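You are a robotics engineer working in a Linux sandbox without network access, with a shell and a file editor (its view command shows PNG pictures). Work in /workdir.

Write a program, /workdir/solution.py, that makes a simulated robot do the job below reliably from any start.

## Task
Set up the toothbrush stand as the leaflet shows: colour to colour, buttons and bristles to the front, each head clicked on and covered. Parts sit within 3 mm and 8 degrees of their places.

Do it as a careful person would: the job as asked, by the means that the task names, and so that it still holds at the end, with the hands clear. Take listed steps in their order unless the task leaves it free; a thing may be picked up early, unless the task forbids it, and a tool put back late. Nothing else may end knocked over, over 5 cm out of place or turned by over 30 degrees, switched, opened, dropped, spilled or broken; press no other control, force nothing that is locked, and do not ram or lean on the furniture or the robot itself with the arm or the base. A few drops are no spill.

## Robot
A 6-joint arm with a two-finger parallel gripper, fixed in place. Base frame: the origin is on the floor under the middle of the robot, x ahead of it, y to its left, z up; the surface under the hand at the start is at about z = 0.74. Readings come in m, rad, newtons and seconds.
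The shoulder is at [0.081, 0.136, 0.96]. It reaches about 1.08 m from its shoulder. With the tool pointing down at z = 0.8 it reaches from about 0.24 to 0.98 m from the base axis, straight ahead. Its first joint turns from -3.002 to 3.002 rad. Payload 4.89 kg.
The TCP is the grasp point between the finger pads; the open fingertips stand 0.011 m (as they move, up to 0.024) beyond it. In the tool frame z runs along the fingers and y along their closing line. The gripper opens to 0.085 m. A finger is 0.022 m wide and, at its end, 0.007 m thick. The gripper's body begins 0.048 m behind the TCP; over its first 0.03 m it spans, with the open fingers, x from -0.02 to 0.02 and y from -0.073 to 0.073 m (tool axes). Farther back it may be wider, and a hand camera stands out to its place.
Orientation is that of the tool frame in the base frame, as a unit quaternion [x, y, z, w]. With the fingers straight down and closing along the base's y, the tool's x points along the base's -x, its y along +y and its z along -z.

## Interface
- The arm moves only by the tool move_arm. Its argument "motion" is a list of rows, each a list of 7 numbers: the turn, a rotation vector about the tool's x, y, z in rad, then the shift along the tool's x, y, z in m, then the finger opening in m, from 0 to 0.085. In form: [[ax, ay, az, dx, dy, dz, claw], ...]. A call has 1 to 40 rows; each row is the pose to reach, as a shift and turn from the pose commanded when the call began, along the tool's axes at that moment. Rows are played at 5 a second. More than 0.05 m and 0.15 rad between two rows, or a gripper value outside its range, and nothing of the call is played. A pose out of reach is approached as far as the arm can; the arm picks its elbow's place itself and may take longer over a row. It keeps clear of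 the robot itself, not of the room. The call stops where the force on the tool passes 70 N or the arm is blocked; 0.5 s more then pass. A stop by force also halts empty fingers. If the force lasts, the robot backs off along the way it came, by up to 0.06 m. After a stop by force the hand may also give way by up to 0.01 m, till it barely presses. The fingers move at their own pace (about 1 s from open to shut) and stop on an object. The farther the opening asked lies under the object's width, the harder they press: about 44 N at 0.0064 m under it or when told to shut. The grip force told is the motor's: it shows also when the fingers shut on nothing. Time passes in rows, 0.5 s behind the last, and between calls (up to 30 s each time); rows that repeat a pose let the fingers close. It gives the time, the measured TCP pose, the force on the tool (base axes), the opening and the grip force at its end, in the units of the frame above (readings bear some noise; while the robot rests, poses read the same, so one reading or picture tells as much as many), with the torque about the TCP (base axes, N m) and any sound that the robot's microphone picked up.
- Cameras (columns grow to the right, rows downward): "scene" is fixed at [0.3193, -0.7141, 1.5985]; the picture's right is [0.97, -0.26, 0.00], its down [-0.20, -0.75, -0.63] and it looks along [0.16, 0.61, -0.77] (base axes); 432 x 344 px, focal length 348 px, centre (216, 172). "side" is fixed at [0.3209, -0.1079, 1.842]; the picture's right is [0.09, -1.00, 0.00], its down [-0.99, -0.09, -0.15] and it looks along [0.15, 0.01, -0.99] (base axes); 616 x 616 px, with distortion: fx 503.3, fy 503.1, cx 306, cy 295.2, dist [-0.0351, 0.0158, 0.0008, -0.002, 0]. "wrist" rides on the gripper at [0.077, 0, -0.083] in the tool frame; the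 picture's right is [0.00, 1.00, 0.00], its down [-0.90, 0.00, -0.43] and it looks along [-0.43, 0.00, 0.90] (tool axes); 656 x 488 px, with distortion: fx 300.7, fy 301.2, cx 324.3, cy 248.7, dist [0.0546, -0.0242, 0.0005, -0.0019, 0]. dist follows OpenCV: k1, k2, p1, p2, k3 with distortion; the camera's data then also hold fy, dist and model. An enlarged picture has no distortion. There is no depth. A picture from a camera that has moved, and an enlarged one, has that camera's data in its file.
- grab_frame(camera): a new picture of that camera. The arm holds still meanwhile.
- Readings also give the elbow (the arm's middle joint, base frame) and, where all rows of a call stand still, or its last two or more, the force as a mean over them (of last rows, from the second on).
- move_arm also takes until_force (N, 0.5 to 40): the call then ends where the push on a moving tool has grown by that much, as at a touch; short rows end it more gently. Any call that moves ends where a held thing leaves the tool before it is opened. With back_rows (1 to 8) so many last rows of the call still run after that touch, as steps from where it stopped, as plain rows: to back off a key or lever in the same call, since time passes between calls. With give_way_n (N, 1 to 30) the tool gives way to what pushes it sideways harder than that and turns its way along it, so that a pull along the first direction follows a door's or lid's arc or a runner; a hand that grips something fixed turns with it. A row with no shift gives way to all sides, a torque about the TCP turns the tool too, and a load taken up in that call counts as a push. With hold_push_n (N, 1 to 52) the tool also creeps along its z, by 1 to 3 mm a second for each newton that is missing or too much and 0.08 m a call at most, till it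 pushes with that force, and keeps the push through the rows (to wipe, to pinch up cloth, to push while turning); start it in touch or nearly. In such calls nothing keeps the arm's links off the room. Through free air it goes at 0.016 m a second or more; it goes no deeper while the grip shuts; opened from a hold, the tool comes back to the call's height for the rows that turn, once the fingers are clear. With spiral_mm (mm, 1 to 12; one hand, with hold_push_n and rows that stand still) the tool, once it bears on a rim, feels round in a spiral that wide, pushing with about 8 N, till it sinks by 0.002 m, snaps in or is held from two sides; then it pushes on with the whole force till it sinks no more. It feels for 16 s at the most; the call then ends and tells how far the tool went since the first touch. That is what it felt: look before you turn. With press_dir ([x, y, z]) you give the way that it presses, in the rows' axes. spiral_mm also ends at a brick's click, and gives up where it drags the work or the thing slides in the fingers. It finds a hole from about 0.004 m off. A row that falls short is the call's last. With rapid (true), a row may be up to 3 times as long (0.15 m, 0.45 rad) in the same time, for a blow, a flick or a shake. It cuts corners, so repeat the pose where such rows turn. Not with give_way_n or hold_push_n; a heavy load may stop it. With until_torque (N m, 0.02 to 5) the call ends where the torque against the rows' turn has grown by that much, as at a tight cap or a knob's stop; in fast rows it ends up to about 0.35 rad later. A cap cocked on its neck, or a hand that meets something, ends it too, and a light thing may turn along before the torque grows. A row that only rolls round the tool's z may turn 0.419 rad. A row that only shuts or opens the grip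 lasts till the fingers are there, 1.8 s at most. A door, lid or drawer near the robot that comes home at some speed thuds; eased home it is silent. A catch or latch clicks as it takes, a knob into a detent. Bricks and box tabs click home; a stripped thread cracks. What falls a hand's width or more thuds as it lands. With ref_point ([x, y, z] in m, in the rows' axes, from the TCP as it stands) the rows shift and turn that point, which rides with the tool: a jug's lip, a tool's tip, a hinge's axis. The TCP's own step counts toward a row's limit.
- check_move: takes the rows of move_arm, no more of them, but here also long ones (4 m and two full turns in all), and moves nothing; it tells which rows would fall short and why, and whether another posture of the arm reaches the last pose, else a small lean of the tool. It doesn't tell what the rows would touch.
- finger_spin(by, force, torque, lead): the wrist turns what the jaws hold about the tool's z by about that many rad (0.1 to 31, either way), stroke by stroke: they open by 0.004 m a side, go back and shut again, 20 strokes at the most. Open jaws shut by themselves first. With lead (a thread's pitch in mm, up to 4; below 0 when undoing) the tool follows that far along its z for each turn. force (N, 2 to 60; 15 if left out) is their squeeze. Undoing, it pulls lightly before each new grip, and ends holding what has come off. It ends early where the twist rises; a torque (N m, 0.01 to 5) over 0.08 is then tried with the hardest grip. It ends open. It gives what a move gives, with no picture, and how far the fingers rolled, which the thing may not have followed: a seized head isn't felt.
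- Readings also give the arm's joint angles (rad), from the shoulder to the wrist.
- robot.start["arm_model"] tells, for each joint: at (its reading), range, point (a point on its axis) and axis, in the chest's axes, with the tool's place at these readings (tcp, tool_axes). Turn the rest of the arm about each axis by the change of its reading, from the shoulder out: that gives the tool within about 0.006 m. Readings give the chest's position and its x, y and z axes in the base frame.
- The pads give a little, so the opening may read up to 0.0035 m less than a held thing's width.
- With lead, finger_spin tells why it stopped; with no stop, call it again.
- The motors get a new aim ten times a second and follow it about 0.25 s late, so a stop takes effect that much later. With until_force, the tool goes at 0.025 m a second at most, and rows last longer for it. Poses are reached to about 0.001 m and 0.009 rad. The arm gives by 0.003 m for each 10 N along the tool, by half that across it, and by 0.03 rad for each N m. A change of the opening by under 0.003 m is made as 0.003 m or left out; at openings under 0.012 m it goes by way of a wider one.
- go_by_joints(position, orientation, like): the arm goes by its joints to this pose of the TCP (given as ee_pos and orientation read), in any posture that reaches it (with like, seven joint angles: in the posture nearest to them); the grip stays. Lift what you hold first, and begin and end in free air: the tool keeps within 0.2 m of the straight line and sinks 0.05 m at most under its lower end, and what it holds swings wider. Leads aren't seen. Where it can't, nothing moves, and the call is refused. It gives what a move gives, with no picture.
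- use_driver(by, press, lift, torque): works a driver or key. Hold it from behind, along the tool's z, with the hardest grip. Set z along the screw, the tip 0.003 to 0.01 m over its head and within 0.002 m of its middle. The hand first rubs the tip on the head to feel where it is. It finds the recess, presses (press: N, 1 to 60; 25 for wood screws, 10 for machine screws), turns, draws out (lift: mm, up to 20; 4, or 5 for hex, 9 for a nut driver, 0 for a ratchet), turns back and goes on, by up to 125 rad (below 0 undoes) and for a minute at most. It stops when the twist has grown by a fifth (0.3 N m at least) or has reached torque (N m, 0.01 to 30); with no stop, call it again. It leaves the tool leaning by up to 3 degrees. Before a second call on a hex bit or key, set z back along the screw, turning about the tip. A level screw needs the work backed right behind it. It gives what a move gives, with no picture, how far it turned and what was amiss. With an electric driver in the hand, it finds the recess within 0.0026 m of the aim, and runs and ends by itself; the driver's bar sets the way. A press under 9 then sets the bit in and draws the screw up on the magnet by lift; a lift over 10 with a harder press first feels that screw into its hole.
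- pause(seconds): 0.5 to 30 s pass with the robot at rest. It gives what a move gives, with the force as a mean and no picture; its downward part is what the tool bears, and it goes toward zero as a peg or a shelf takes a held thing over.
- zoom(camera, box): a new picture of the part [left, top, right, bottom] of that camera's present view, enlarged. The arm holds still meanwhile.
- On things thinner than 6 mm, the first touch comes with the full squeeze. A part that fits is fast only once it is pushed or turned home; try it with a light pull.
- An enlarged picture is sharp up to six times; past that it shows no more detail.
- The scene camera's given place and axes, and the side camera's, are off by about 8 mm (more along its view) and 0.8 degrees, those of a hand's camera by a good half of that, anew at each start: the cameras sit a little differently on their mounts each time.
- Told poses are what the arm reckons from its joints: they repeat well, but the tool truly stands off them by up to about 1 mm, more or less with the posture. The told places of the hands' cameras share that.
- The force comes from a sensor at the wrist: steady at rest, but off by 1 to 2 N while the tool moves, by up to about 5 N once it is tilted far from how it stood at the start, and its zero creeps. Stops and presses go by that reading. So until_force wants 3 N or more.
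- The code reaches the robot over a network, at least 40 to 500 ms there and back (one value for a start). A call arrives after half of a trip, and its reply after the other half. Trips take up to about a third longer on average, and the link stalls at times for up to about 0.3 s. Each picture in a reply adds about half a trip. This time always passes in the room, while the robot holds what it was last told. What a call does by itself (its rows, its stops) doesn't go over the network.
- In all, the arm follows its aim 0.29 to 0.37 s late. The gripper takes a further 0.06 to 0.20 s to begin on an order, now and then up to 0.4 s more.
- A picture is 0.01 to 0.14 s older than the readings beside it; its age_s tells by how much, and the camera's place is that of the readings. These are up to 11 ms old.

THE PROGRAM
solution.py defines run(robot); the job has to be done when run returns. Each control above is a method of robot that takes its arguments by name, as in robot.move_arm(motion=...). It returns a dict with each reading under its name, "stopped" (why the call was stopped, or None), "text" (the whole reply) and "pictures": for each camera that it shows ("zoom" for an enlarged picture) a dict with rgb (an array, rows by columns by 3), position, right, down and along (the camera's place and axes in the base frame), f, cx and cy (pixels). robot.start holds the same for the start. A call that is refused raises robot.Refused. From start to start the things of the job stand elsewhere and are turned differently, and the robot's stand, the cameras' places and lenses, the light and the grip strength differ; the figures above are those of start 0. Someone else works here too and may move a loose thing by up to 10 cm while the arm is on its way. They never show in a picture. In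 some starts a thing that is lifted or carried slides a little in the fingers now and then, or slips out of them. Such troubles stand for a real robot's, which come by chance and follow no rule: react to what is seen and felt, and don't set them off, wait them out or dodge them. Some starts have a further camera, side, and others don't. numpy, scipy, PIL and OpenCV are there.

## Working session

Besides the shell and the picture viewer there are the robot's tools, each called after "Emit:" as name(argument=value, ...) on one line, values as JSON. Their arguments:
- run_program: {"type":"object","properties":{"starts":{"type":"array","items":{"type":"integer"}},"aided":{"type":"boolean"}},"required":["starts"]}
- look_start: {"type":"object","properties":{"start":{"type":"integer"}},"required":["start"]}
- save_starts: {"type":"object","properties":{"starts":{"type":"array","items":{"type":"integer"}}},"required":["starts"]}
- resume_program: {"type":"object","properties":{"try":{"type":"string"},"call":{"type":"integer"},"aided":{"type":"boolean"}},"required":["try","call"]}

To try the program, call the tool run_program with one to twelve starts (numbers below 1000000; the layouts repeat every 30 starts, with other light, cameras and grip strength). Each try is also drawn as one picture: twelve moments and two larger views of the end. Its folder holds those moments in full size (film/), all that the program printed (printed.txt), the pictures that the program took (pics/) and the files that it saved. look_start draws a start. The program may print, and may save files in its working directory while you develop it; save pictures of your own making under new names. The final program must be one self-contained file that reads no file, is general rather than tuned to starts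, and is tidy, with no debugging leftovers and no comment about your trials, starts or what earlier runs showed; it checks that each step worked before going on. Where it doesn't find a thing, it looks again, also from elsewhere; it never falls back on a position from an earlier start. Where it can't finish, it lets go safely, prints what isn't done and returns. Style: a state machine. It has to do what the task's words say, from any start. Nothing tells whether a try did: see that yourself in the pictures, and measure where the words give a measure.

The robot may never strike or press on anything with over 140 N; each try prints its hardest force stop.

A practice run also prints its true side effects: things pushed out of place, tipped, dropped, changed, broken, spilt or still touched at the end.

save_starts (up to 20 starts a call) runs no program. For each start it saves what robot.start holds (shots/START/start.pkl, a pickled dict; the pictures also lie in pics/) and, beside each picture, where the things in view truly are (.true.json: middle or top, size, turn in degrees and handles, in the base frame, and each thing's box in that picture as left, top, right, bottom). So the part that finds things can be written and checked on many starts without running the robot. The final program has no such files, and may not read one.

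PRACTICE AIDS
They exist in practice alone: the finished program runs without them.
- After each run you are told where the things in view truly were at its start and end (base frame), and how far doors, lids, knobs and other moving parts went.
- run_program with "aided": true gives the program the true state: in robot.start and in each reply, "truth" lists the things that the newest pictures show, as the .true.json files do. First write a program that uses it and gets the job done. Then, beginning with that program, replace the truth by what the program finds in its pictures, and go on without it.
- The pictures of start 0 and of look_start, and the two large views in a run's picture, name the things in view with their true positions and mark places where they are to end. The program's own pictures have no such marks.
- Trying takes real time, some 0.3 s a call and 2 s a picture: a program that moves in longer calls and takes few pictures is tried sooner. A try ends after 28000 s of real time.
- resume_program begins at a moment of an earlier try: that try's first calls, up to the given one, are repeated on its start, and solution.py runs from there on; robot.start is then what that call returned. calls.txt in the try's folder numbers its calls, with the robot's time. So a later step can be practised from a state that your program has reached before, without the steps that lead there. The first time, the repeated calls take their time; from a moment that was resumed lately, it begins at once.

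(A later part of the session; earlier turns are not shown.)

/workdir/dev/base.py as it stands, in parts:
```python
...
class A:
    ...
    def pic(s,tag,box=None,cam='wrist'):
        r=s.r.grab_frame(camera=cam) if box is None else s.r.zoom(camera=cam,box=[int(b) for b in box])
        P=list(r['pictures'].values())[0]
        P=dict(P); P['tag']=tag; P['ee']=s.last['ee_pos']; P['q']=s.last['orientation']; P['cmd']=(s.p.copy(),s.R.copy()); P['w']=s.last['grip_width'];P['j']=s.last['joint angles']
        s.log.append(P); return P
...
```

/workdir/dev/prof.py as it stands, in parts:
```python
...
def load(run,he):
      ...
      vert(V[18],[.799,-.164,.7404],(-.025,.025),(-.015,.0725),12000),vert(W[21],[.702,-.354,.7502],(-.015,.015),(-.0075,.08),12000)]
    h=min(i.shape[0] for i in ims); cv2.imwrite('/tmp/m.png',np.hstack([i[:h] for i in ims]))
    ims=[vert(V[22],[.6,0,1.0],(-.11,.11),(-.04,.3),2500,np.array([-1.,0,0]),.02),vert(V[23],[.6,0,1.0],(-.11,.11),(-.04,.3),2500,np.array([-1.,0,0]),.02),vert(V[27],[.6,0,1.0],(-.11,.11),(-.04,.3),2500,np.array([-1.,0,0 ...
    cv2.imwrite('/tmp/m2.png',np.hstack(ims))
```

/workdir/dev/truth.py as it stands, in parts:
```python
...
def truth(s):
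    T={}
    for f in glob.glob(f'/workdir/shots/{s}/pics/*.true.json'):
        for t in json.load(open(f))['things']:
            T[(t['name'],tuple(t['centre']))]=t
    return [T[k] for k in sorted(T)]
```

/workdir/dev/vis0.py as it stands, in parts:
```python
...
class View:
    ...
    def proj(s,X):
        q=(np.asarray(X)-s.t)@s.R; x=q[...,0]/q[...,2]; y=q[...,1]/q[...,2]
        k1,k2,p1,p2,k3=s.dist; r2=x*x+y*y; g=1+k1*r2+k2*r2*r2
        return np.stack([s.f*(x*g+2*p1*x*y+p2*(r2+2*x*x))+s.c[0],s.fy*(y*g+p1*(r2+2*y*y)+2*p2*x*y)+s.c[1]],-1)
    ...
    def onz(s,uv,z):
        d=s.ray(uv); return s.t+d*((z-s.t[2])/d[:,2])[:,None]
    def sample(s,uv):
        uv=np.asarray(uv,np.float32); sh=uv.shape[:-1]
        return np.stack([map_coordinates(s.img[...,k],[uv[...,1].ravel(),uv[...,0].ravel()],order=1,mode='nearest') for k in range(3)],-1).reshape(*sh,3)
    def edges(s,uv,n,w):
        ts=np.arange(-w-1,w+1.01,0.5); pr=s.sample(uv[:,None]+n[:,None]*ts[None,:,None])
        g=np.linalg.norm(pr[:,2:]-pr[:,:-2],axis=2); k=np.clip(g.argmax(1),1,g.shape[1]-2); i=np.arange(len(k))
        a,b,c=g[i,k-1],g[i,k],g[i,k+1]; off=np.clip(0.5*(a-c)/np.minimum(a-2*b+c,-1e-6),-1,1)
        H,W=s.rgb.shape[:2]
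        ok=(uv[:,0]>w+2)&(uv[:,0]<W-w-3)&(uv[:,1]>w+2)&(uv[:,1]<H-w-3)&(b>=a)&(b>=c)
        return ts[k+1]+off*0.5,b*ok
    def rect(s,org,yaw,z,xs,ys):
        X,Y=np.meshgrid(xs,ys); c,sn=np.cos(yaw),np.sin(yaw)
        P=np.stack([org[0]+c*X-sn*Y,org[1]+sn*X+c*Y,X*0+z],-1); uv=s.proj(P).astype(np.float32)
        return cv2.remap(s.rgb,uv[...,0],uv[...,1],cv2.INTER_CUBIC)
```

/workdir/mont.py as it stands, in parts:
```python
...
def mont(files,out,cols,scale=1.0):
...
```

Emit:
run_program(starts=[1,2,3,5,7,9,10,13,14,17])

```text
start 1: the program ran to its end; ended at 22 s after 17 calls; force stops 0; side effects: none; picture: runs/006_start1/film.png
truly, at the start (base frame, m): toothbrush stand middle [0.677, -0.154, 0.754], turned -89.0 degrees; red toothbrush handle middle [0.696, 0.137, 0.818], turned -88.0 degrees; head cover middle [0.526, -0.282, 0.756], turned -62.0 degrees; yellow toothbrush handle middle [0.526, -0.026, 0.818], turned -73.0 degrees; head cover middle [0.593, -0.358, 0.756], turned 117.0 degrees; green toothbrush handle middle [0.591, 0.193, 0.818], turned -81.0 degrees; head cover middle [0.629, -0.507, 0.756], turned -59.0 degrees; blue toothbrush handle middle [0.647, 0.101, 0.818], turned -107.0 degrees; head cover middle [0.504, -0.488, 0.756], turned -52.0 degrees; rinse cup middle [0.698, 0.229, 0.779], turned -129.0 degrees; toothpaste tube middle [0.807, 0.01, 0.8], turned -92.0 degrees; floss pot middle [0.622, -0.428, 0.764], turned -78.0 degrees; rinse cup middle [0.546, -0.144, 0.779], turned -43.0 degrees; red brush head middle [0.747, -0.472, 0.786], turned -58.0 degrees; yellow brush head middle [0.7, -0.398, 0.786], turned -58.0 degrees; green brush head middle [0.771, -0.509, 0.786], turned -58.0 degrees
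truly, at the end (base frame, m): toothbrush stand middle [0.677, -0.154, 0.754], turned -89.0 degrees; red toothbrush handle middle [0.696, 0.137, 0.818], turned -88.0 degrees; head cover middle [0.526, -0.282, 0.756], turned -62.0 degrees; yellow toothbrush handle middle [0.526, -0.026, 0.818], turned -73.0 degrees; head cover middle [0.593, -0.358, 0.756], turned 117.0 degrees; green toothbrush handle middle [0.591, 0.193, 0.818], turned -81.0 degrees; head cover middle [0.629, -0.507, 0.756], turned -59.0 degrees; blue toothbrush handle middle [0.647, 0.101, 0.818], turned -107.0 degrees; head cover middle [0.504, -0.488, 0.756], turned -52.0 degrees; rinse cup middle [0.698, 0.229, 0.779], turned -129.0 degrees; toothpaste tube middle [0.807, 0.01, 0.8], turned -92.0 degrees; floss pot middle [0.622, -0.428, 0.764], turned -78.0 degrees; rinse cup middle [0.546, -0.144, 0.779], turned -43.0 degrees; red brush head middle [0.747, -0.472, 0.786], turned -58.0 degrees; yellow brush head middle [0.7, -0.398, 0.786], turned -58.0 degrees; green brush head middle [0.771, -0.509, 0.786], turned -58.0 degrees
[-0.3  0.4 -0.1] [-0.3  0.6 -0.3] [ 0.  -0.6 -0.4]

start 2: the program ran to its end; ended at 25 s after 17 calls; force stops 0; side effects: none; picture: runs/006_start2/film.png
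truly, at the start (base frame, m): toothbrush stand middle [0.601, -0.036, 0.754], turned 147.0 degrees; red toothbrush handle middle [0.582, 0.206, 0.818], turned -88.0 degrees; head cover middle [0.46, -0.236, 0.756], turned -87.0 degrees; yellow toothbrush handle middle [0.667, 0.131, 0.818], turned -127.0 degrees; head cover middle [0.405, -0.223, 0.756], turned -26.0 degrees; green toothbrush handle middle [0.638, 0.311, 0.818], turned -29.0 degrees; head cover middle [0.469, -0.325, 0.756], turned 92.0 degrees; blue toothbrush handle middle [0.439, 0.17, 0.818], turned -106.0 degrees; head cover middle [0.478, -0.414, 0.756], turned -60.0 degrees; rinse cup middle [0.817, 0.196, 0.779], turned -145.0 degrees; toothpaste tube middle [0.56, 0.28, 0.8], turned 26.0 degrees; floss pot middle [0.749, -0.226, 0.764], turned -25.0 degrees; rinse cup middle [0.638, -0.42, 0.779], turned 168.0 degrees; red brush head middle [0.626, -0.285, 0.786], turned -79.0 degrees; yellow brush head middle [0.609, -0.199, 0.786], turned -79.0 degrees; green brush head middle [0.635, -0.329, 0.786], turned -79.0 degrees
truly, at the end (base frame, m): toothbrush stand middle [0.601, -0.036, 0.754], turned 147.0 degrees; red toothbrush handle middle [0.582, 0.206, 0.818], turned -88.0 degrees; head cover middle [0.46, -0.236, 0.756], turned -87.0 degrees; yellow toothbrush handle middle [0.667, 0.131, 0.818], turned -127.0 degrees; head cover middle [0.405, -0.223, 0.756], turned -26.0 degrees; green toothbrush handle middle [0.638, 0.311, 0.818], turned -29.0 degrees; head cover middle [0.469, -0.325, 0.756], turned 92.0 degrees; blue toothbrush handle middle [0.439, 0.17, 0.818], turned -106.0 degrees; head cover middle [0.478, -0.414, 0.756], turned -60.0 degrees; rinse cup middle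 [0.817, 0.196, 0.779], turned -145.0 degrees; toothpaste tube middle [0.56, 0.28, 0.8], turned 26.0 degrees; floss pot middle [0.749, -0.226, 0.764], turned -25.0 degrees; rinse cup middle [0.638, -0.42, 0.779], turned 168.0 degrees; red brush head middle [0.626, -0.285, 0.786], turned -79.0 degrees; yellow brush head middle [0.609, -0.199, 0.786], turned -79.0 degrees; green brush head middle [0.635, -0.329, 0.786], turned -79.0 degrees
[0.1 0.  0.3] [0.2 0.1 0.2] [-0.1 -0.3 -0.6]

start 3: the program ran to its end; ended at 27 s after 17 calls; force stops 0; side effects: none; picture: runs/006_start3/film.png
truly, at the start (base frame, m): toothbrush stand middle [0.587, -0.121, 0.754], turned -85.0 degrees; red toothbrush handle middle [0.433, 0.028, 0.818], turned -80.0 degrees; head cover middle [0.403, -0.269, 0.756], turned 174.0 degrees; yellow toothbrush handle middle [0.635, 0.128, 0.818], turned -88.0 degrees; head cover middle [0.53, -0.374, 0.756], turned -74.0 degrees; green toothbrush handle middle [0.586, 0.095, 0.818], turned -29.0 degrees; head cover middle [0.566, -0.435, 0.756], turned -102.0 degrees; blue toothbrush handle middle [0.424, 0.116, 0.818], turned -78.0 degrees; head cover middle [0.475, -0.356, 0.756], turned -142.0 degrees; rinse cup middle [0.762, 0.262, 0.779], turned -115.0 degrees; toothpaste tube middle [0.476, 0.212, 0.8], turned -108.0 degrees; floss pot middle [0.387, -0.39, 0.764], turned 133.0 degrees; rinse cup middle [0.533, -0.514, 0.779], turned 51.0 degrees; red brush head middle [0.626, -0.43, 0.786], turned -96.0 degrees; yellow brush head middle [0.636, -0.343, 0.786], turned -96.0 degrees; green brush head middle [0.622, -0.474, 0.786], turned -96.0 degrees
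truly, at the end (base frame, m): toothbrush stand middle [0.587, -0.121, 0.754], turned -85.0 degrees; red toothbrush handle middle [0.433, 0.028, 0.818], turned -80.0 degrees; head cover middle [0.403, -0.269, 0.756], turned 174.0 degrees; yellow toothbrush handle middle [0.635, 0.128, 0.818], turned -88.0 degrees; head cover middle [0.53, -0.374, 0.756], turned -74.0 degrees; green toothbrush handle middle [0.586, 0.095, 0.818], turned -29.0 degrees; head cover middle [0.566, -0.435, 0.756], turned -102.0 degrees; blue toothbrush handle middle [0.424, 0.116, 0.818], turned -78.0 degrees; head cover middle [0.475, -0.356, 0.756], turned -142.0 degrees; rinse cup middle [0.762, 0.262, 0.779], turned -115.0 degrees; toothpaste tube middle [0.476, 0.212, 0.8], turned -108.0 degrees; floss pot middle [0.387, -0.39, 0.764], turned 133.0 degrees; rinse cup middle [0.533, -0.514, 0.779], turned 51.0 degrees; red brush head middle [0.626, -0.43, 0.786], turned -96.0 degrees; yellow brush head middle [0.636, -0.343, 0.786], turned -96.0 degrees; green brush head middle [0.622, -0.474, 0.786], turned -96.0 degrees
[-0.1  0.  -0.3] [0.  0.1 0.7] [-0.3 -0.2 -0.6]

start 5: the program ran to its end; ended at 23 s after 17 calls; force stops 0; side effects: none; picture: runs/006_start5/film.png
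truly, at the start (base frame, m): toothbrush stand middle [0.599, -0.03, 0.754], turned -90.0 degrees; red toothbrush handle middle [0.633, 0.216, 0.818], turned -67.0 degrees; head cover middle [0.467, -0.221, 0.756], turned -100.0 degrees; yellow toothbrush handle middle [0.662, 0.154, 0.818], turned -117.0 degrees; head cover middle [0.522, -0.262, 0.756], turned -35.0 degrees; green toothbrush handle middle [0.636, 0.29, 0.818], turned -50.0 degrees; head cover middle [0.524, -0.341, 0.756], turned -77.0 degrees; blue toothbrush handle middle [0.48, 0.103, 0.818], turned -72.0 degrees; head cover middle [0.46, -0.334, 0.756], turned -112.0 degrees; rinse cup middle [0.591, 0.378, 0.779], turned 134.0 degrees; toothpaste tube middle [0.721, -0.04, 0.8], turned 114.0 degrees; floss pot middle [0.572, -0.419, 0.764], turned 69.0 degrees; rinse cup middle [0.42, -0.064, 0.779], turned 49.0 degrees; red brush head middle [0.649, -0.292, 0.786], turned -116.0 degrees; yellow brush head middle [0.688, -0.213, 0.786], turned -116.0 degrees; green brush head middle [0.629, -0.331, 0.786], turned -116.0 degrees
truly, at the end (base frame, m): toothbrush stand middle [0.599, -0.03, 0.754], turned -90.0 degrees; red toothbrush handle middle [0.633, 0.216, 0.818], turned -67.0 degrees; head cover middle [0.467, -0.221, 0.756], turned -100.0 degrees; yellow toothbrush handle middle [0.662, 0.154, 0.818], turned -117.0 degrees; head cover middle [0.522, -0.262, 0.756], turned -35.0 degrees; green toothbrush handle middle [0.636, 0.29, 0.818], turned -50.0 degrees; head cover middle [0.524, -0.341, 0.756], turned -77.0 degrees; blue toothbrush handle middle [0.48, 0.103, 0.818], turned -72.0 degrees; head cover middle [0.46, -0.334, 0.756], turned -112.0 degrees; rinse cup middle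 [0.591, 0.378, 0.779], turned 134.0 degrees; toothpaste tube middle [0.721, -0.04, 0.8], turned 114.0 degrees; floss pot middle [0.572, -0.419, 0.764], turned 69.0 degrees; rinse cup middle [0.42, -0.064, 0.779], turned 49.0 degrees; red brush head middle [0.649, -0.292, 0.786], turned -116.0 degrees; yellow brush head middle [0.688, -0.213, 0.786], turned -116.0 degrees; green brush head middle [0.629, -0.331, 0.786], turned -116.0 degrees
[-0.8 -0.1  0.5] [ 0.6 -0.4 -0.8] [-0.5  0.6  0.2]

start 7: the program ran to its end; ended at 22 s after 17 calls; force stops 0; side effects: none; picture: runs/006_start7/film.png
truly, at the start (base frame, m): toothbrush stand middle [0.617, -0.09, 0.754], turned 108.0 degrees; red toothbrush handle middle [0.466, 0.171, 0.818], turned -84.0 degrees; head cover middle [0.503, -0.295, 0.756], turned -66.0 degrees; yellow toothbrush handle middle [0.602, 0.127, 0.818], turned -135.0 degrees; head cover middle [0.494, -0.35, 0.756], turned -112.0 degrees; green toothbrush handle middle [0.487, 0.239, 0.818], turned -59.0 degrees; head cover middle [0.488, -0.411, 0.756], turned -70.0 degrees; blue toothbrush handle middle [0.448, 0.071, 0.818], turned -103.0 degrees; head cover middle [0.482, -0.501, 0.756], turned -112.0 degrees; rinse cup middle [0.429, -0.023, 0.779], turned -143.0 degrees; toothpaste tube middle [0.809, 0.16, 0.8], turned 45.0 degrees; floss pot middle [0.563, -0.496, 0.764], turned 104.0 degrees; rinse cup middle [0.79, -0.116, 0.779], turned 26.0 degrees; red brush head middle [0.586, -0.385, 0.786], turned -80.0 degrees; yellow brush head middle [0.571, -0.298, 0.786], turned -80.0 degrees; green brush head middle [0.593, -0.428, 0.786], turned -80.0 degrees
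truly, at the end (base frame, m): toothbrush stand middle [0.617, -0.09, 0.754], turned 108.0 degrees; red toothbrush handle middle [0.466, 0.171, 0.818], turned -84.0 degrees; head cover middle [0.503, -0.295, 0.756], turned -66.0 degrees; yellow toothbrush handle middle [0.602, 0.127, 0.818], turned -135.0 degrees; head cover middle [0.494, -0.35, 0.756], turned -112.0 degrees; green toothbrush handle middle [0.487, 0.239, 0.818], turned -59.0 degrees; head cover middle [0.488, -0.411, 0.756], turned -70.0 degrees; blue toothbrush handle middle [0.448, 0.071, 0.818], turned -103.0 degrees; head cover middle [0.482, -0.501, 0.756], turned -112.0 degrees; rinse cup middle [0.429, -0.023, 0.779], turned -143.0 degrees; toothpaste tube middle [0.809, 0.16, 0.8], turned 45.0 degrees; floss pot middle [0.563, -0.496, 0.764], turned 104.0 degrees; rinse cup middle [0.79, -0.116, 0.779], turned 26.0 degrees; red brush head middle [0.586, -0.385, 0.786], turned -80.0 degrees; yellow brush head middle [0.571, -0.298, 0.786], turned -80.0 degrees; green brush head middle [0.593, -0.428, 0.786], turned -80.0 degrees
[-0.2  0.6  0.1] [-0.9 -0.2 -0.1] [ 0.2  0.1 -0.2]

start 9: the program ran to its end; ended at 24 s after 17 calls; force stops 0; side effects: none; picture: runs/006_start9/film.png
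truly, at the start (base frame, m): toothbrush stand middle [0.705, -0.108, 0.754], turned -87.0 degrees; red toothbrush handle middle [0.707, 0.154, 0.818], turned -110.0 degrees; head cover middle [0.599, -0.251, 0.756], turned -113.0 degrees; yellow toothbrush handle middle [0.759, 0.1, 0.818], turned -123.0 degrees; head cover middle [0.67, -0.335, 0.756], turned -120.0 degrees; green toothbrush handle middle [0.635, 0.194, 0.818], turned -78.0 degrees; head cover middle [0.585, -0.348, 0.756], turned -97.0 degrees; blue toothbrush handle middle [0.64, 0.133, 0.818], turned -134.0 degrees; head cover middle [0.655, -0.41, 0.756], turned 6.0 degrees; rinse cup middle [0.758, 0.264, 0.779], turned 166.0 degrees; toothpaste tube middle [0.679, 0.284, 0.8], turned 16.0 degrees; floss pot middle [0.8, -0.412, 0.764], turned -77.0 degrees; rinse cup middle [0.674, -0.605, 0.779], turned 105.0 degrees; red brush head middle [0.736, -0.434, 0.786], turned -94.0 degrees; yellow brush head middle [0.742, -0.346, 0.786], turned -94.0 degrees; green brush head middle [0.732, -0.478, 0.786], turned -94.0 degrees
truly, at the end (base frame, m): toothbrush stand middle [0.705, -0.108, 0.754], turned -87.0 degrees; red toothbrush handle middle [0.707, 0.154, 0.818], turned -110.0 degrees; head cover middle [0.599, -0.251, 0.756], turned -113.0 degrees; yellow toothbrush handle middle [0.759, 0.1, 0.818], turned -123.0 degrees; head cover middle [0.67, -0.335, 0.756], turned -120.0 degrees; green toothbrush handle middle [0.635, 0.194, 0.818], turned -78.0 degrees; head cover middle [0.585, -0.348, 0.756], turned -97.0 degrees; blue toothbrush handle middle [0.64, 0.133, 0.818], turned -134.0 degrees; head cover middle [0.655, -0.41, 0.756], turned 6.0 degrees; rinse cup middle [0.758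, 0.264, 0.779], turned 166.0 degrees; toothpaste tube middle [0.679, 0.284, 0.8], turned 16.0 degrees; floss pot middle [0.8, -0.412, 0.764], turned -77.0 degrees; rinse cup middle [0.674, -0.605, 0.779], turned 105.0 degrees; red brush head middle [0.736, -0.434, 0.786], turned -94.0 degrees; yellow brush head middle [0.742, -0.346, 0.786], turned -94.0 degrees; green brush head middle [0.732, -0.478, 0.786], turned -94.0 degrees
[ 0.3 -0.1  0.1] [0.1 0.  0.1] [0.1 0.  0.1]

start 10: the program ran to its end; ended at 26 s after 17 calls; force stops 0; side effects: none; picture: runs/006_start10/film.png
truly, at the start (base frame, m): toothbrush stand middle [0.644, -0.01, 0.754], turned -87.0 degrees; red toothbrush handle middle [0.486, 0.232, 0.818], turned -82.0 degrees; head cover middle [0.568, -0.218, 0.756], turned -91.0 degrees; yellow toothbrush handle middle [0.671, 0.222, 0.818], turned -123.0 degrees; head cover middle [0.454, -0.126, 0.756], turned -124.0 degrees; green toothbrush handle middle [0.596, 0.243, 0.818], turned -82.0 degrees; head cover middle [0.523, -0.209, 0.756], turned -58.0 degrees; blue toothbrush handle middle [0.477, 0.15, 0.818], turned -131.0 degrees; head cover middle [0.607, -0.394, 0.756], turned 174.0 degrees; rinse cup middle [0.47, 0.071, 0.779], turned 97.0 degrees; toothpaste tube middle [0.445, 0.342, 0.8], turned -87.0 degrees; floss pot middle [0.627, -0.465, 0.764], turned -115.0 degrees; rinse cup middle [0.747, -0.328, 0.779], turned 38.0 degrees; red brush head middle [0.823, -0.272, 0.786], turned -89.0 degrees; yellow brush head middle [0.822, -0.184, 0.786], turned -89.0 degrees; green brush head middle [0.824, -0.316, 0.786], turned -89.0 degrees
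truly, at the end (base frame, m): toothbrush stand middle [0.644, -0.01, 0.754], turned -87.0 degrees; red toothbrush handle middle [0.486, 0.232, 0.818], turned -82.0 degrees; head cover middle [0.568, -0.218, 0.756], turned -91.0 degrees; yellow toothbrush handle middle [0.671, 0.222, 0.818], turned -123.0 degrees; head cover middle [0.454, -0.126, 0.756], turned -124.0 degrees; green toothbrush handle middle [0.596, 0.243, 0.818], turned -82.0 degrees; head cover middle [0.523, -0.209, 0.756], turned -58.0 degrees; blue toothbrush handle middle [0.477, 0.15, 0.818], turned -131.0 degrees; head cover middle [0.607, -0.394, 0.756], turned 174.0 degrees; rinse cup middle [0.47, 0.071, 0.779], turned 97.0 degrees; toothpaste tube middle [0.445, 0.342, 0.8], turned -87.0 degrees; floss pot middle [0.627, -0.465, 0.764], turned -115.0 degrees; rinse cup middle [0.747, -0.328, 0.779], turned 38.0 degrees; red brush head middle [0.823, -0.272, 0.786], turned -89.0 degrees; yellow brush head middle [0.822, -0.184, 0.786], turned -89.0 degrees; green brush head middle [0.824, -0.316, 0.786], turned -89.0 degrees
[-0.1  0.4  0.2] [-0.1  0.1 -0.1] [-0.1  0.1  0. ]

start 13: the program ran to its end; ended at 26 s after 17 calls; force stops 0; side effects: none; picture: runs/006_start13/film.png
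truly, at the start (base frame, m): toothbrush stand middle [0.67, 0.003, 0.754], turned -93.0 degrees; red toothbrush handle middle [0.613, 0.271, 0.818], turned -94.0 degrees; head cover middle [0.566, -0.197, 0.756], turned 21.0 degrees; yellow toothbrush handle middle [0.814, 0.203, 0.818], turned -144.0 degrees; head cover middle [0.682, -0.183, 0.756], turned -76.0 degrees; green toothbrush handle middle [0.756, 0.34, 0.818], turned -56.0 degrees; head cover middle [0.617, -0.275, 0.756], turned -121.0 degrees; blue toothbrush handle middle [0.559, 0.101, 0.818], turned -79.0 degrees; head cover middle [0.624, -0.406, 0.756], turned -97.0 degrees; rinse cup middle [0.902, -0.017, 0.779], turned -60.0 degrees; toothpaste tube middle [0.819, 0.003, 0.8], turned 21.0 degrees; floss pot middle [0.826, -0.438, 0.764], turned -100.0 degrees; rinse cup middle [0.698, -0.255, 0.779], turned 135.0 degrees; red brush head middle [0.791, -0.287, 0.786], turned -86.0 degrees; yellow brush head middle [0.784, -0.199, 0.786], turned -86.0 degrees; green brush head middle [0.794, -0.331, 0.786], turned -86.0 degrees
truly, at the end (base frame, m): toothbrush stand middle [0.67, 0.003, 0.754], turned -93.0 degrees; red toothbrush handle middle [0.613, 0.271, 0.818], turned -94.0 degrees; head cover middle [0.566, -0.197, 0.756], turned 21.0 degrees; yellow toothbrush handle middle [0.814, 0.203, 0.818], turned -144.0 degrees; head cover middle [0.682, -0.183, 0.756], turned -76.0 degrees; green toothbrush handle middle [0.756, 0.34, 0.818], turned -56.0 degrees; head cover middle [0.617, -0.275, 0.756], turned -121.0 degrees; blue toothbrush handle middle [0.559, 0.101, 0.818], turned -79.0 degrees; head cover middle [0.624, -0.406, 0.756], turned -97.0 degrees; rinse cup middle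 [0.902, -0.017, 0.779], turned -60.0 degrees; toothpaste tube middle [0.819, 0.003, 0.8], turned 21.0 degrees; floss pot middle [0.826, -0.438, 0.764], turned -100.0 degrees; rinse cup middle [0.698, -0.255, 0.779], turned 135.0 degrees; red brush head middle [0.791, -0.287, 0.786], turned -86.0 degrees; yellow brush head middle [0.784, -0.199, 0.786], turned -86.0 degrees; green brush head middle [0.794, -0.331, 0.786], turned -86.0 degrees
[-0.7 -0.1  0.2] [ 1.   0.1 -0.2] [-0.8 -0.2 -0.1]

start 14: the program ran to its end; ended at 25 s after 17 calls; force stops 0; side effects: none; picture: runs/006_start14/film.png
truly, at the start (base frame, m): toothbrush stand middle [0.727, -0.137, 0.754], turned -90.0 degrees; red toothbrush handle middle [0.551, -0.017, 0.818], turned -76.0 degrees; head cover middle [0.545, -0.278, 0.756], turned -106.0 degrees; yellow toothbrush handle middle [0.701, 0.045, 0.818], turned -102.0 degrees; head cover middle [0.597, -0.361, 0.756], turned 134.0 degrees; green toothbrush handle middle [0.755, 0.22, 0.818], turned -103.0 degrees; head cover middle [0.646, -0.433, 0.756], turned -63.0 degrees; blue toothbrush handle middle [0.603, 0.006, 0.818], turned -86.0 degrees; head cover middle [0.698, -0.496, 0.756], turned 153.0 degrees; rinse cup middle [0.775, 0.054, 0.779], turned -177.0 degrees; toothpaste tube middle [0.669, 0.111, 0.8], turned 126.0 degrees; floss pot middle [0.661, -0.363, 0.764], turned 6.0 degrees; rinse cup middle [0.592, -0.094, 0.779], turned 31.0 degrees; red brush head middle [0.792, -0.434, 0.786], turned -85.0 degrees; yellow brush head middle [0.785, -0.346, 0.786], turned -85.0 degrees; green brush head middle [0.796, -0.478, 0.786], turned -85.0 degrees
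truly, at the end (base frame, m): toothbrush stand middle [0.727, -0.137, 0.754], turned -90.0 degrees; red toothbrush handle middle [0.551, -0.017, 0.818], turned -76.0 degrees; head cover middle [0.545, -0.278, 0.756], turned -106.0 degrees; yellow toothbrush handle middle [0.701, 0.045, 0.818], turned -102.0 degrees; head cover middle [0.597, -0.361, 0.756], turned 134.0 degrees; green toothbrush handle middle [0.755, 0.22, 0.818], turned -103.0 degrees; head cover middle [0.646, -0.433, 0.756], turned -63.0 degrees; blue toothbrush handle middle [0.603, 0.006, 0.818], turned -86.0 degrees; head cover middle [0.698, -0.496, 0.756], turned 153.0 degrees; rinse cup middle [0.775, 0.054, 0.779], turned -177.0 degrees; toothpaste tube middle [0.669, 0.111, 0.8], turned 126.0 degrees; floss pot middle [0.661, -0.363, 0.764], turned 6.0 degrees; rinse cup middle [0.592, -0.094, 0.779], turned 31.0 degrees; red brush head middle [0.792, -0.434, 0.786], turned -85.0 degrees; yellow brush head middle [0.785, -0.346, 0.786], turned -85.0 degrees; green brush head middle [0.796, -0.478, 0.786], turned -85.0 degrees
[0.4 0.3 0.5] [-0.1 -0.2 -0.6] [ 0.1 -0.2  0.6]

start 17: the program ran to its end; ended at 26 s after 17 calls; force stops 0; side effects: none; picture: runs/006_start17/film.png
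truly, at the start (base frame, m): toothbrush stand middle [0.554, 0.045, 0.754], turned 12.0 degrees; red toothbrush handle middle [0.431, 0.342, 0.818], turned -92.0 degrees; head cover middle [0.379, -0.105, 0.756], turned -26.0 degrees; yellow toothbrush handle middle [0.473, 0.198, 0.818], turned -128.0 degrees; head cover middle [0.348, -0.194, 0.756], turned -70.0 degrees; green toothbrush handle middle [0.379, 0.397, 0.818], turned -85.0 degrees; head cover middle [0.422, -0.193, 0.756], turned 179.0 degrees; blue toothbrush handle middle [0.498, 0.26, 0.818], turned -67.0 degrees; head cover middle [0.487, -0.261, 0.756], turned -59.0 degrees; rinse cup middle [0.564, 0.257, 0.779], turned -78.0 degrees; toothpaste tube middle [0.535, 0.376, 0.8], turned 150.0 degrees; floss pot middle [0.461, -0.412, 0.764], turned 132.0 degrees; rinse cup middle [0.671, -0.108, 0.779], turned -97.0 degrees; red brush head middle [0.586, -0.275, 0.786], turned -97.0 degrees; yellow brush head middle [0.597, -0.187, 0.786], turned -97.0 degrees; green brush head middle [0.58, -0.318, 0.786], turned -97.0 degrees
truly, at the end (base frame, m): toothbrush stand middle [0.554, 0.045, 0.754], turned 12.0 degrees; red toothbrush handle middle [0.431, 0.342, 0.818], turned -92.0 degrees; head cover middle [0.379, -0.105, 0.756], turned -26.0 degrees; yellow toothbrush handle middle [0.473, 0.198, 0.818], turned -128.0 degrees; head cover middle [0.348, -0.194, 0.756], turned -70.0 degrees; green toothbrush handle middle [0.379, 0.397, 0.818], turned -85.0 degrees; head cover middle [0.422, -0.193, 0.756], turned 179.0 degrees; blue toothbrush handle middle [0.498, 0.26, 0.818], turned -67.0 degrees; head cover middle [0.487, -0.261, 0.756], turned -59.0 degrees; rinse cup middle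 [0.564, 0.257, 0.779], turned -78.0 degrees; toothpaste tube middle [0.535, 0.376, 0.8], turned 150.0 degrees; floss pot middle [0.461, -0.412, 0.764], turned 132.0 degrees; rinse cup middle [0.671, -0.108, 0.779], turned -97.0 degrees; red brush head middle [0.586, -0.275, 0.786], turned -97.0 degrees; yellow brush head middle [0.597, -0.187, 0.786], turned -97.0 degrees; green brush head middle [0.58, -0.318, 0.786], turned -97.0 degrees
[-0.5  0.3  0. ] [ 0.3 -0.4 -0.1] [-0.2  0.2 -0.4]
```

```bash
cd /workdir
python3 - <<'E'
import sys; sys.path.insert(0,'dev')
from vis0 import *; from truth import *; from mont import mont
S=[1,2,3,5,7,9,10,13,14,17]
ims=[]
np.set_printoptions(suppress=True,linewidth=200,precision=2)
def logc(c): c=np.log(np.asarray(c,float)+4); return np.stack([c[...,0]-c[...,1],c[...,2]-c[...,1],c.mean(-1)],-1)
plot=np.full((900,900,3),255,np.uint8)
cols={'red':(0,0,255),'yellow':(0,200,220),'green':(0,160,0),'blue':(255,0,0),'cup':(128,128,0),'cover':(200,0,200),'floss':(0,120,255),'tube':(0,0,0),'stand':(150,150,150),'table':(30,60,110)}
for s in S:
    L=pickle.load(open(f'runs/006_start{s}/log.pkl','rb')); V=[View(p) for p in L]
    ims.append(L[5]['rgb'][...,::-1]); T=truth(s)
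    tab=[]
    for v in V:
        g=np.random.rand(300,2)*[.3,.8]+[.5,-.45]; uv=v.proj(np.c_[g,np.full(300,.74)]); ok=(uv>0).all(1)&(uv[:,0]<655)&(uv[:,1]<290); tab.append(v.sample(uv[ok]))
    tab=np.vstack(tab); ref=np.median(logc(tab),0); print(s,np.median(tab,0),ref)
    def put(c,k):
        q=logc(c)-ref
        for a,b,_ in q: cv2.circle(plot,(int(550+a*220),int(550-b*220)),1,cols[k],-1)
    put(tab[:300],'table')
    for t in T:
        n=t['name']; k=[c for c in cols if c in n][0]
        if 'brush head' in n: zs=[-0.025]
        elif k=='floss': zs=[.024]
        elif k=='stand': zs=[.014]
        elif k=='cover': zs=[0,.016]
        elif k=='cup': zs=[-.02,0,.03]
        elif k=='tube': zs=[0,.03]
        else: zs=[-.06,-.04,.04,.05]
        for v in V:
            uv=v.proj(np.array(t['centre'])+np.outer(zs,[0,0,1])); ok=(uv>0).all(1)&(uv[:,0]<655)&(uv[:,1]<290)
            if ok.any(): put(v.sample(uv[ok]),k)
for a in np.arange(-2.5,2,.5):
    cv2.line(plot,(int(550+a*220),0),(int(550+a*220),900),(220,220,220)); cv2.line(plot,(0,int(550-a*220)),(900,int(550-a*220)),(220,220,220)); cv2.putText(plot,str(a),(int(550+a*220),890),0,.4,(0,0,0)); cv2.putText(plot,str(a),(0,int(550-a*220)),0,.4,(0,0,0))
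cv2.imwrite('/tmp/m2.png',plot); mont(ims[:9],'/tmp/m.png',3,0.8)
E
```

```text
1 [175.98 123.66  85.15] [ 0.34 -0.34  4.84]
2 [155.04 111.8   78.54] [ 0.31 -0.33  4.75]
3 [221.54 167.04 122.54] [ 0.27 -0.29  5.14]
5 [153.19 112.04  77.15] [ 0.3  -0.35  4.73]
7 [200.28 151.57 109.63] [ 0.28 -0.28  5.04]
9 [169.32 115.74  79.92] [ 0.36 -0.35  4.78]
10 [194.17 150.54 109.79] [ 0.26 -0.29  5.02]
13 [214.47 168.86 125.01] [ 0.24 -0.27  5.13]
14 [172.02 130.77 101.29] [ 0.26 -0.22  4.9 ]
17 [165.32 117.9   81.75] [ 0.33 -0.34  4.79]
```

View /tmp/m.png

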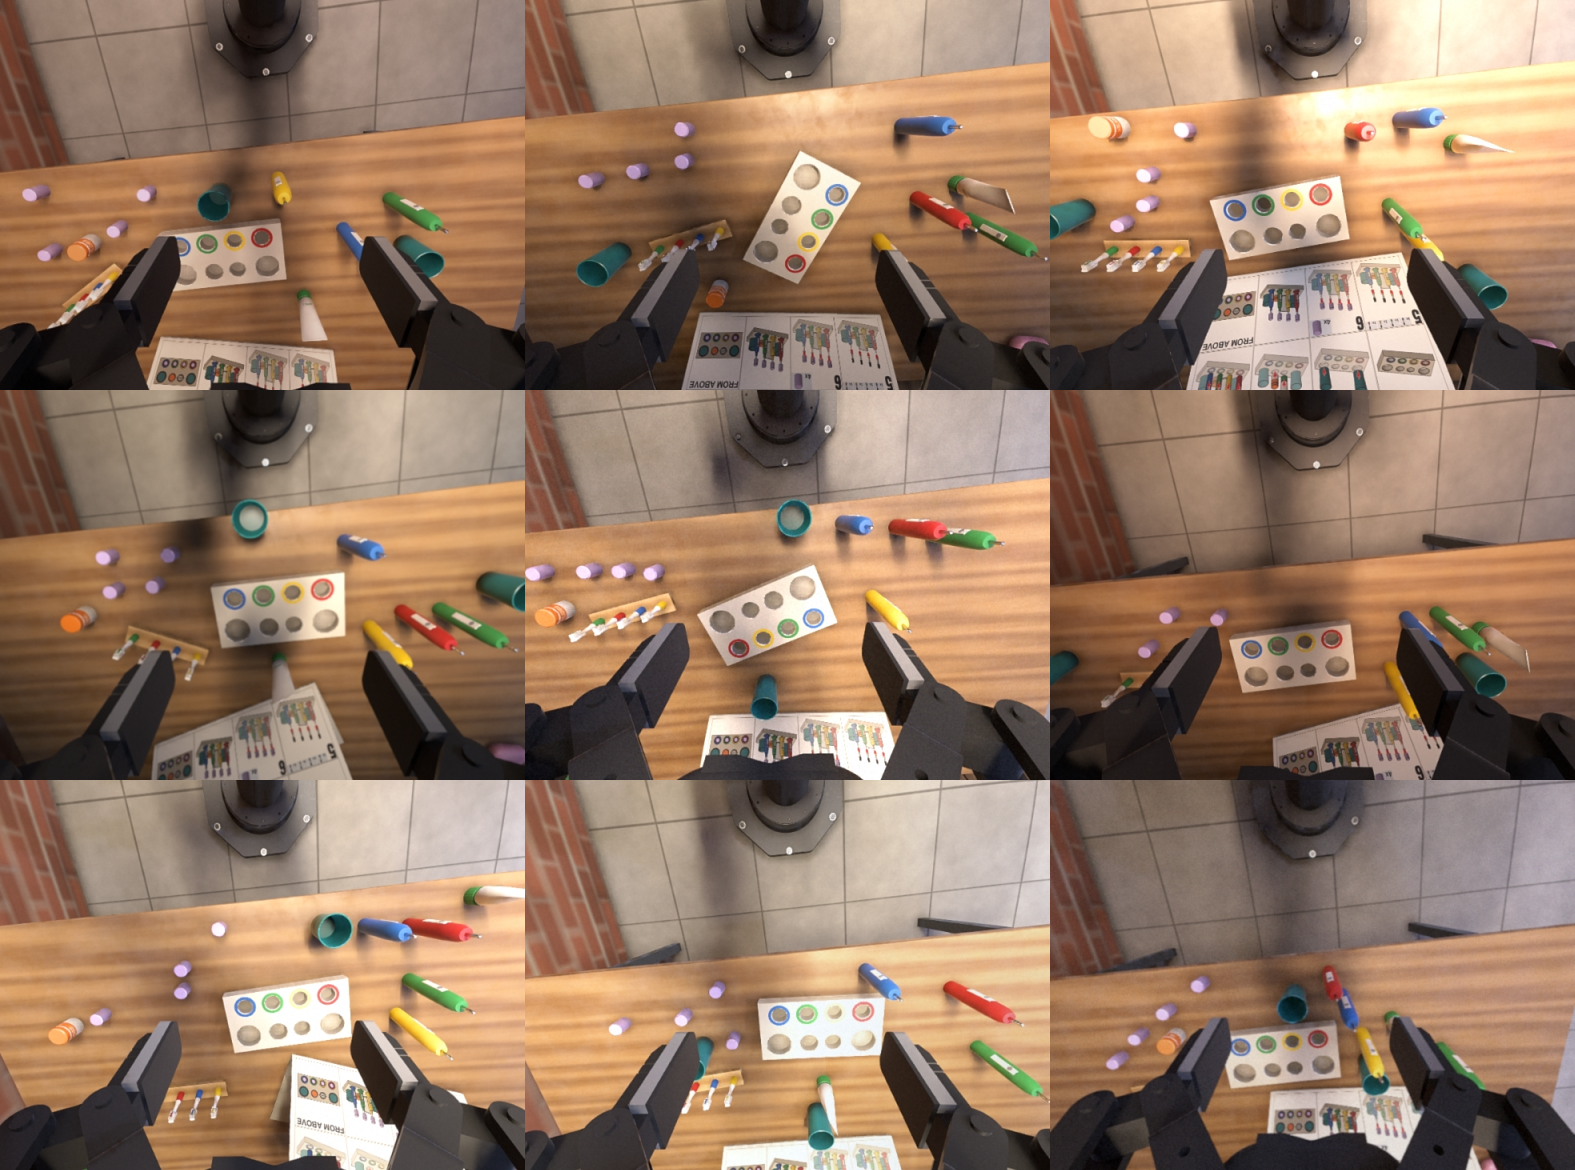

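View /tmp/m2.png

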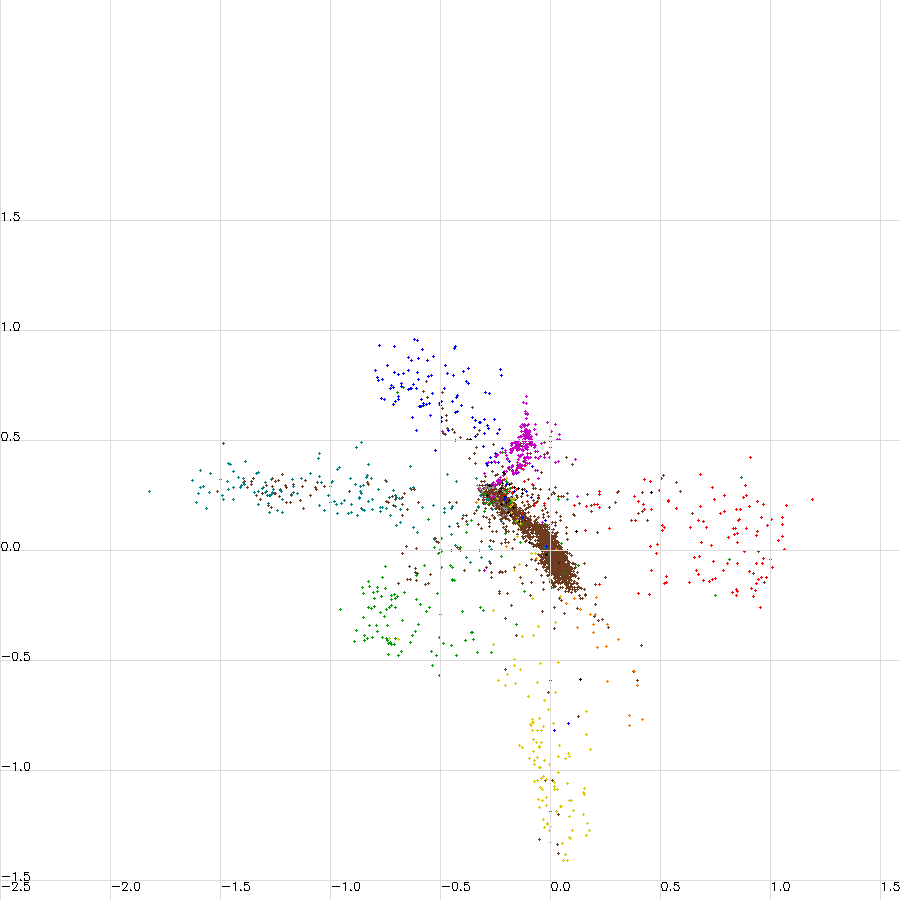

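```bash
cd /workdir; python3 - <<'E'
import sys; sys.path.insert(0,'dev')
from vis0 import *; from truth import *; from prof import *
np.set_printoptions(suppress=True,linewidth=200,precision=4)
d=pickle.load(open('shots/0/start.pkl','rb')); v=View(d['pictures']['side']); w=View(d['pictures']['scene'])
a=[(211,28),(436,30),(410,162),(227,162)]; b=[(329,52),(426,146),(340,221),(275,126)]
def tri(p,q):
    return least_squares(lambda X:np.r_[v.proj(X)-p,w.proj(X)-q],[.8,0,.8]).x
C=np.array([tri(p,q) for p,q in zip(a,b)]); print(C,np.linalg.norm(C-np.roll(C,1,0),axis=1))
B=v.onz(a[2:],0.745);print(B,np.linalg.norm(B[0]-B[1]))
# back-row holes
V=V19()
from scipy.ndimage import map_coordinates
for c,r in (((-.088,.0295),.0255),((-.025,.0295),.0178),((.025,.0295),.02),((.088,.0295),.0255),((-.084,-.037),.0148)):
  for i in (10,8):
    u=V[i]; y=np.radians(-74.85); R=np.array([[np.cos(y),-np.sin(y)],[np.sin(y),np.cos(y)]])
    an=np.linspace(0,2*np.pi,60,endpoint=False); D=np.c_[np.cos(an),np.sin(an)]
    def W(p,dr=0,z=.76838): return np.c_[[.63089,-.00495]+(p[:2]+D*(p[2]+dr))@R.T,np.full(60,z)]
    p=np.r_[c,r]
    for it in range(3):
        uv=u.proj(W(p)); n=u.proj(W(p,1e-4))-uv; n/=np.linalg.norm(n,axis=1)[:,None]; o,st=u.edges(uv,n,2); e=uv+n*o[:,None]
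        p=least_squares(lambda p:((u.proj(W(p))-e)*n).sum(1)[st>5],p,loss='cauchy',f_scale=.5,x_scale=1e-3).x
    print(p*1000,end=' ')
  print()
im=V[10].rect([.63089,-.00495],np.radians(-74.85),.76838,np.arange(-.12,.06,.0001),np.arange(.06,-.06,-.0001))
cv2.imwrite('/tmp/m.png',cv2.resize(im[...,::-1],None,fx=.6,fy=.6))
E
```

```text
[[ 0.9141  0.1185  1.0121]
 [ 0.9547 -0.2935  1.0026]
 [ 0.8044 -0.3051  0.7468]
 [ 0.7717  0.1142  0.741 ]] [0.3063 0.414  0.2969 0.4207]
[[ 0.8121 -0.3069  0.745 ]
 [ 0.7745  0.113   0.745 ]] 0.4214857436771279
[-87.5483  28.9623  25.3183] [-87.3712  29.1747  25.3278] 
[-25.7695  29.7581  17.3426] [-25.7865  29.5003  17.4235] 
[24.968  29.9421 20.1564] [24.6118 29.1205 19.1695] 
[88.6635 29.6289 25.4099] [87.617  29.0959 25.1933] 
[-83.509  -36.8076  14.5724] [-83.6866 -36.6076  14.5273] 
```

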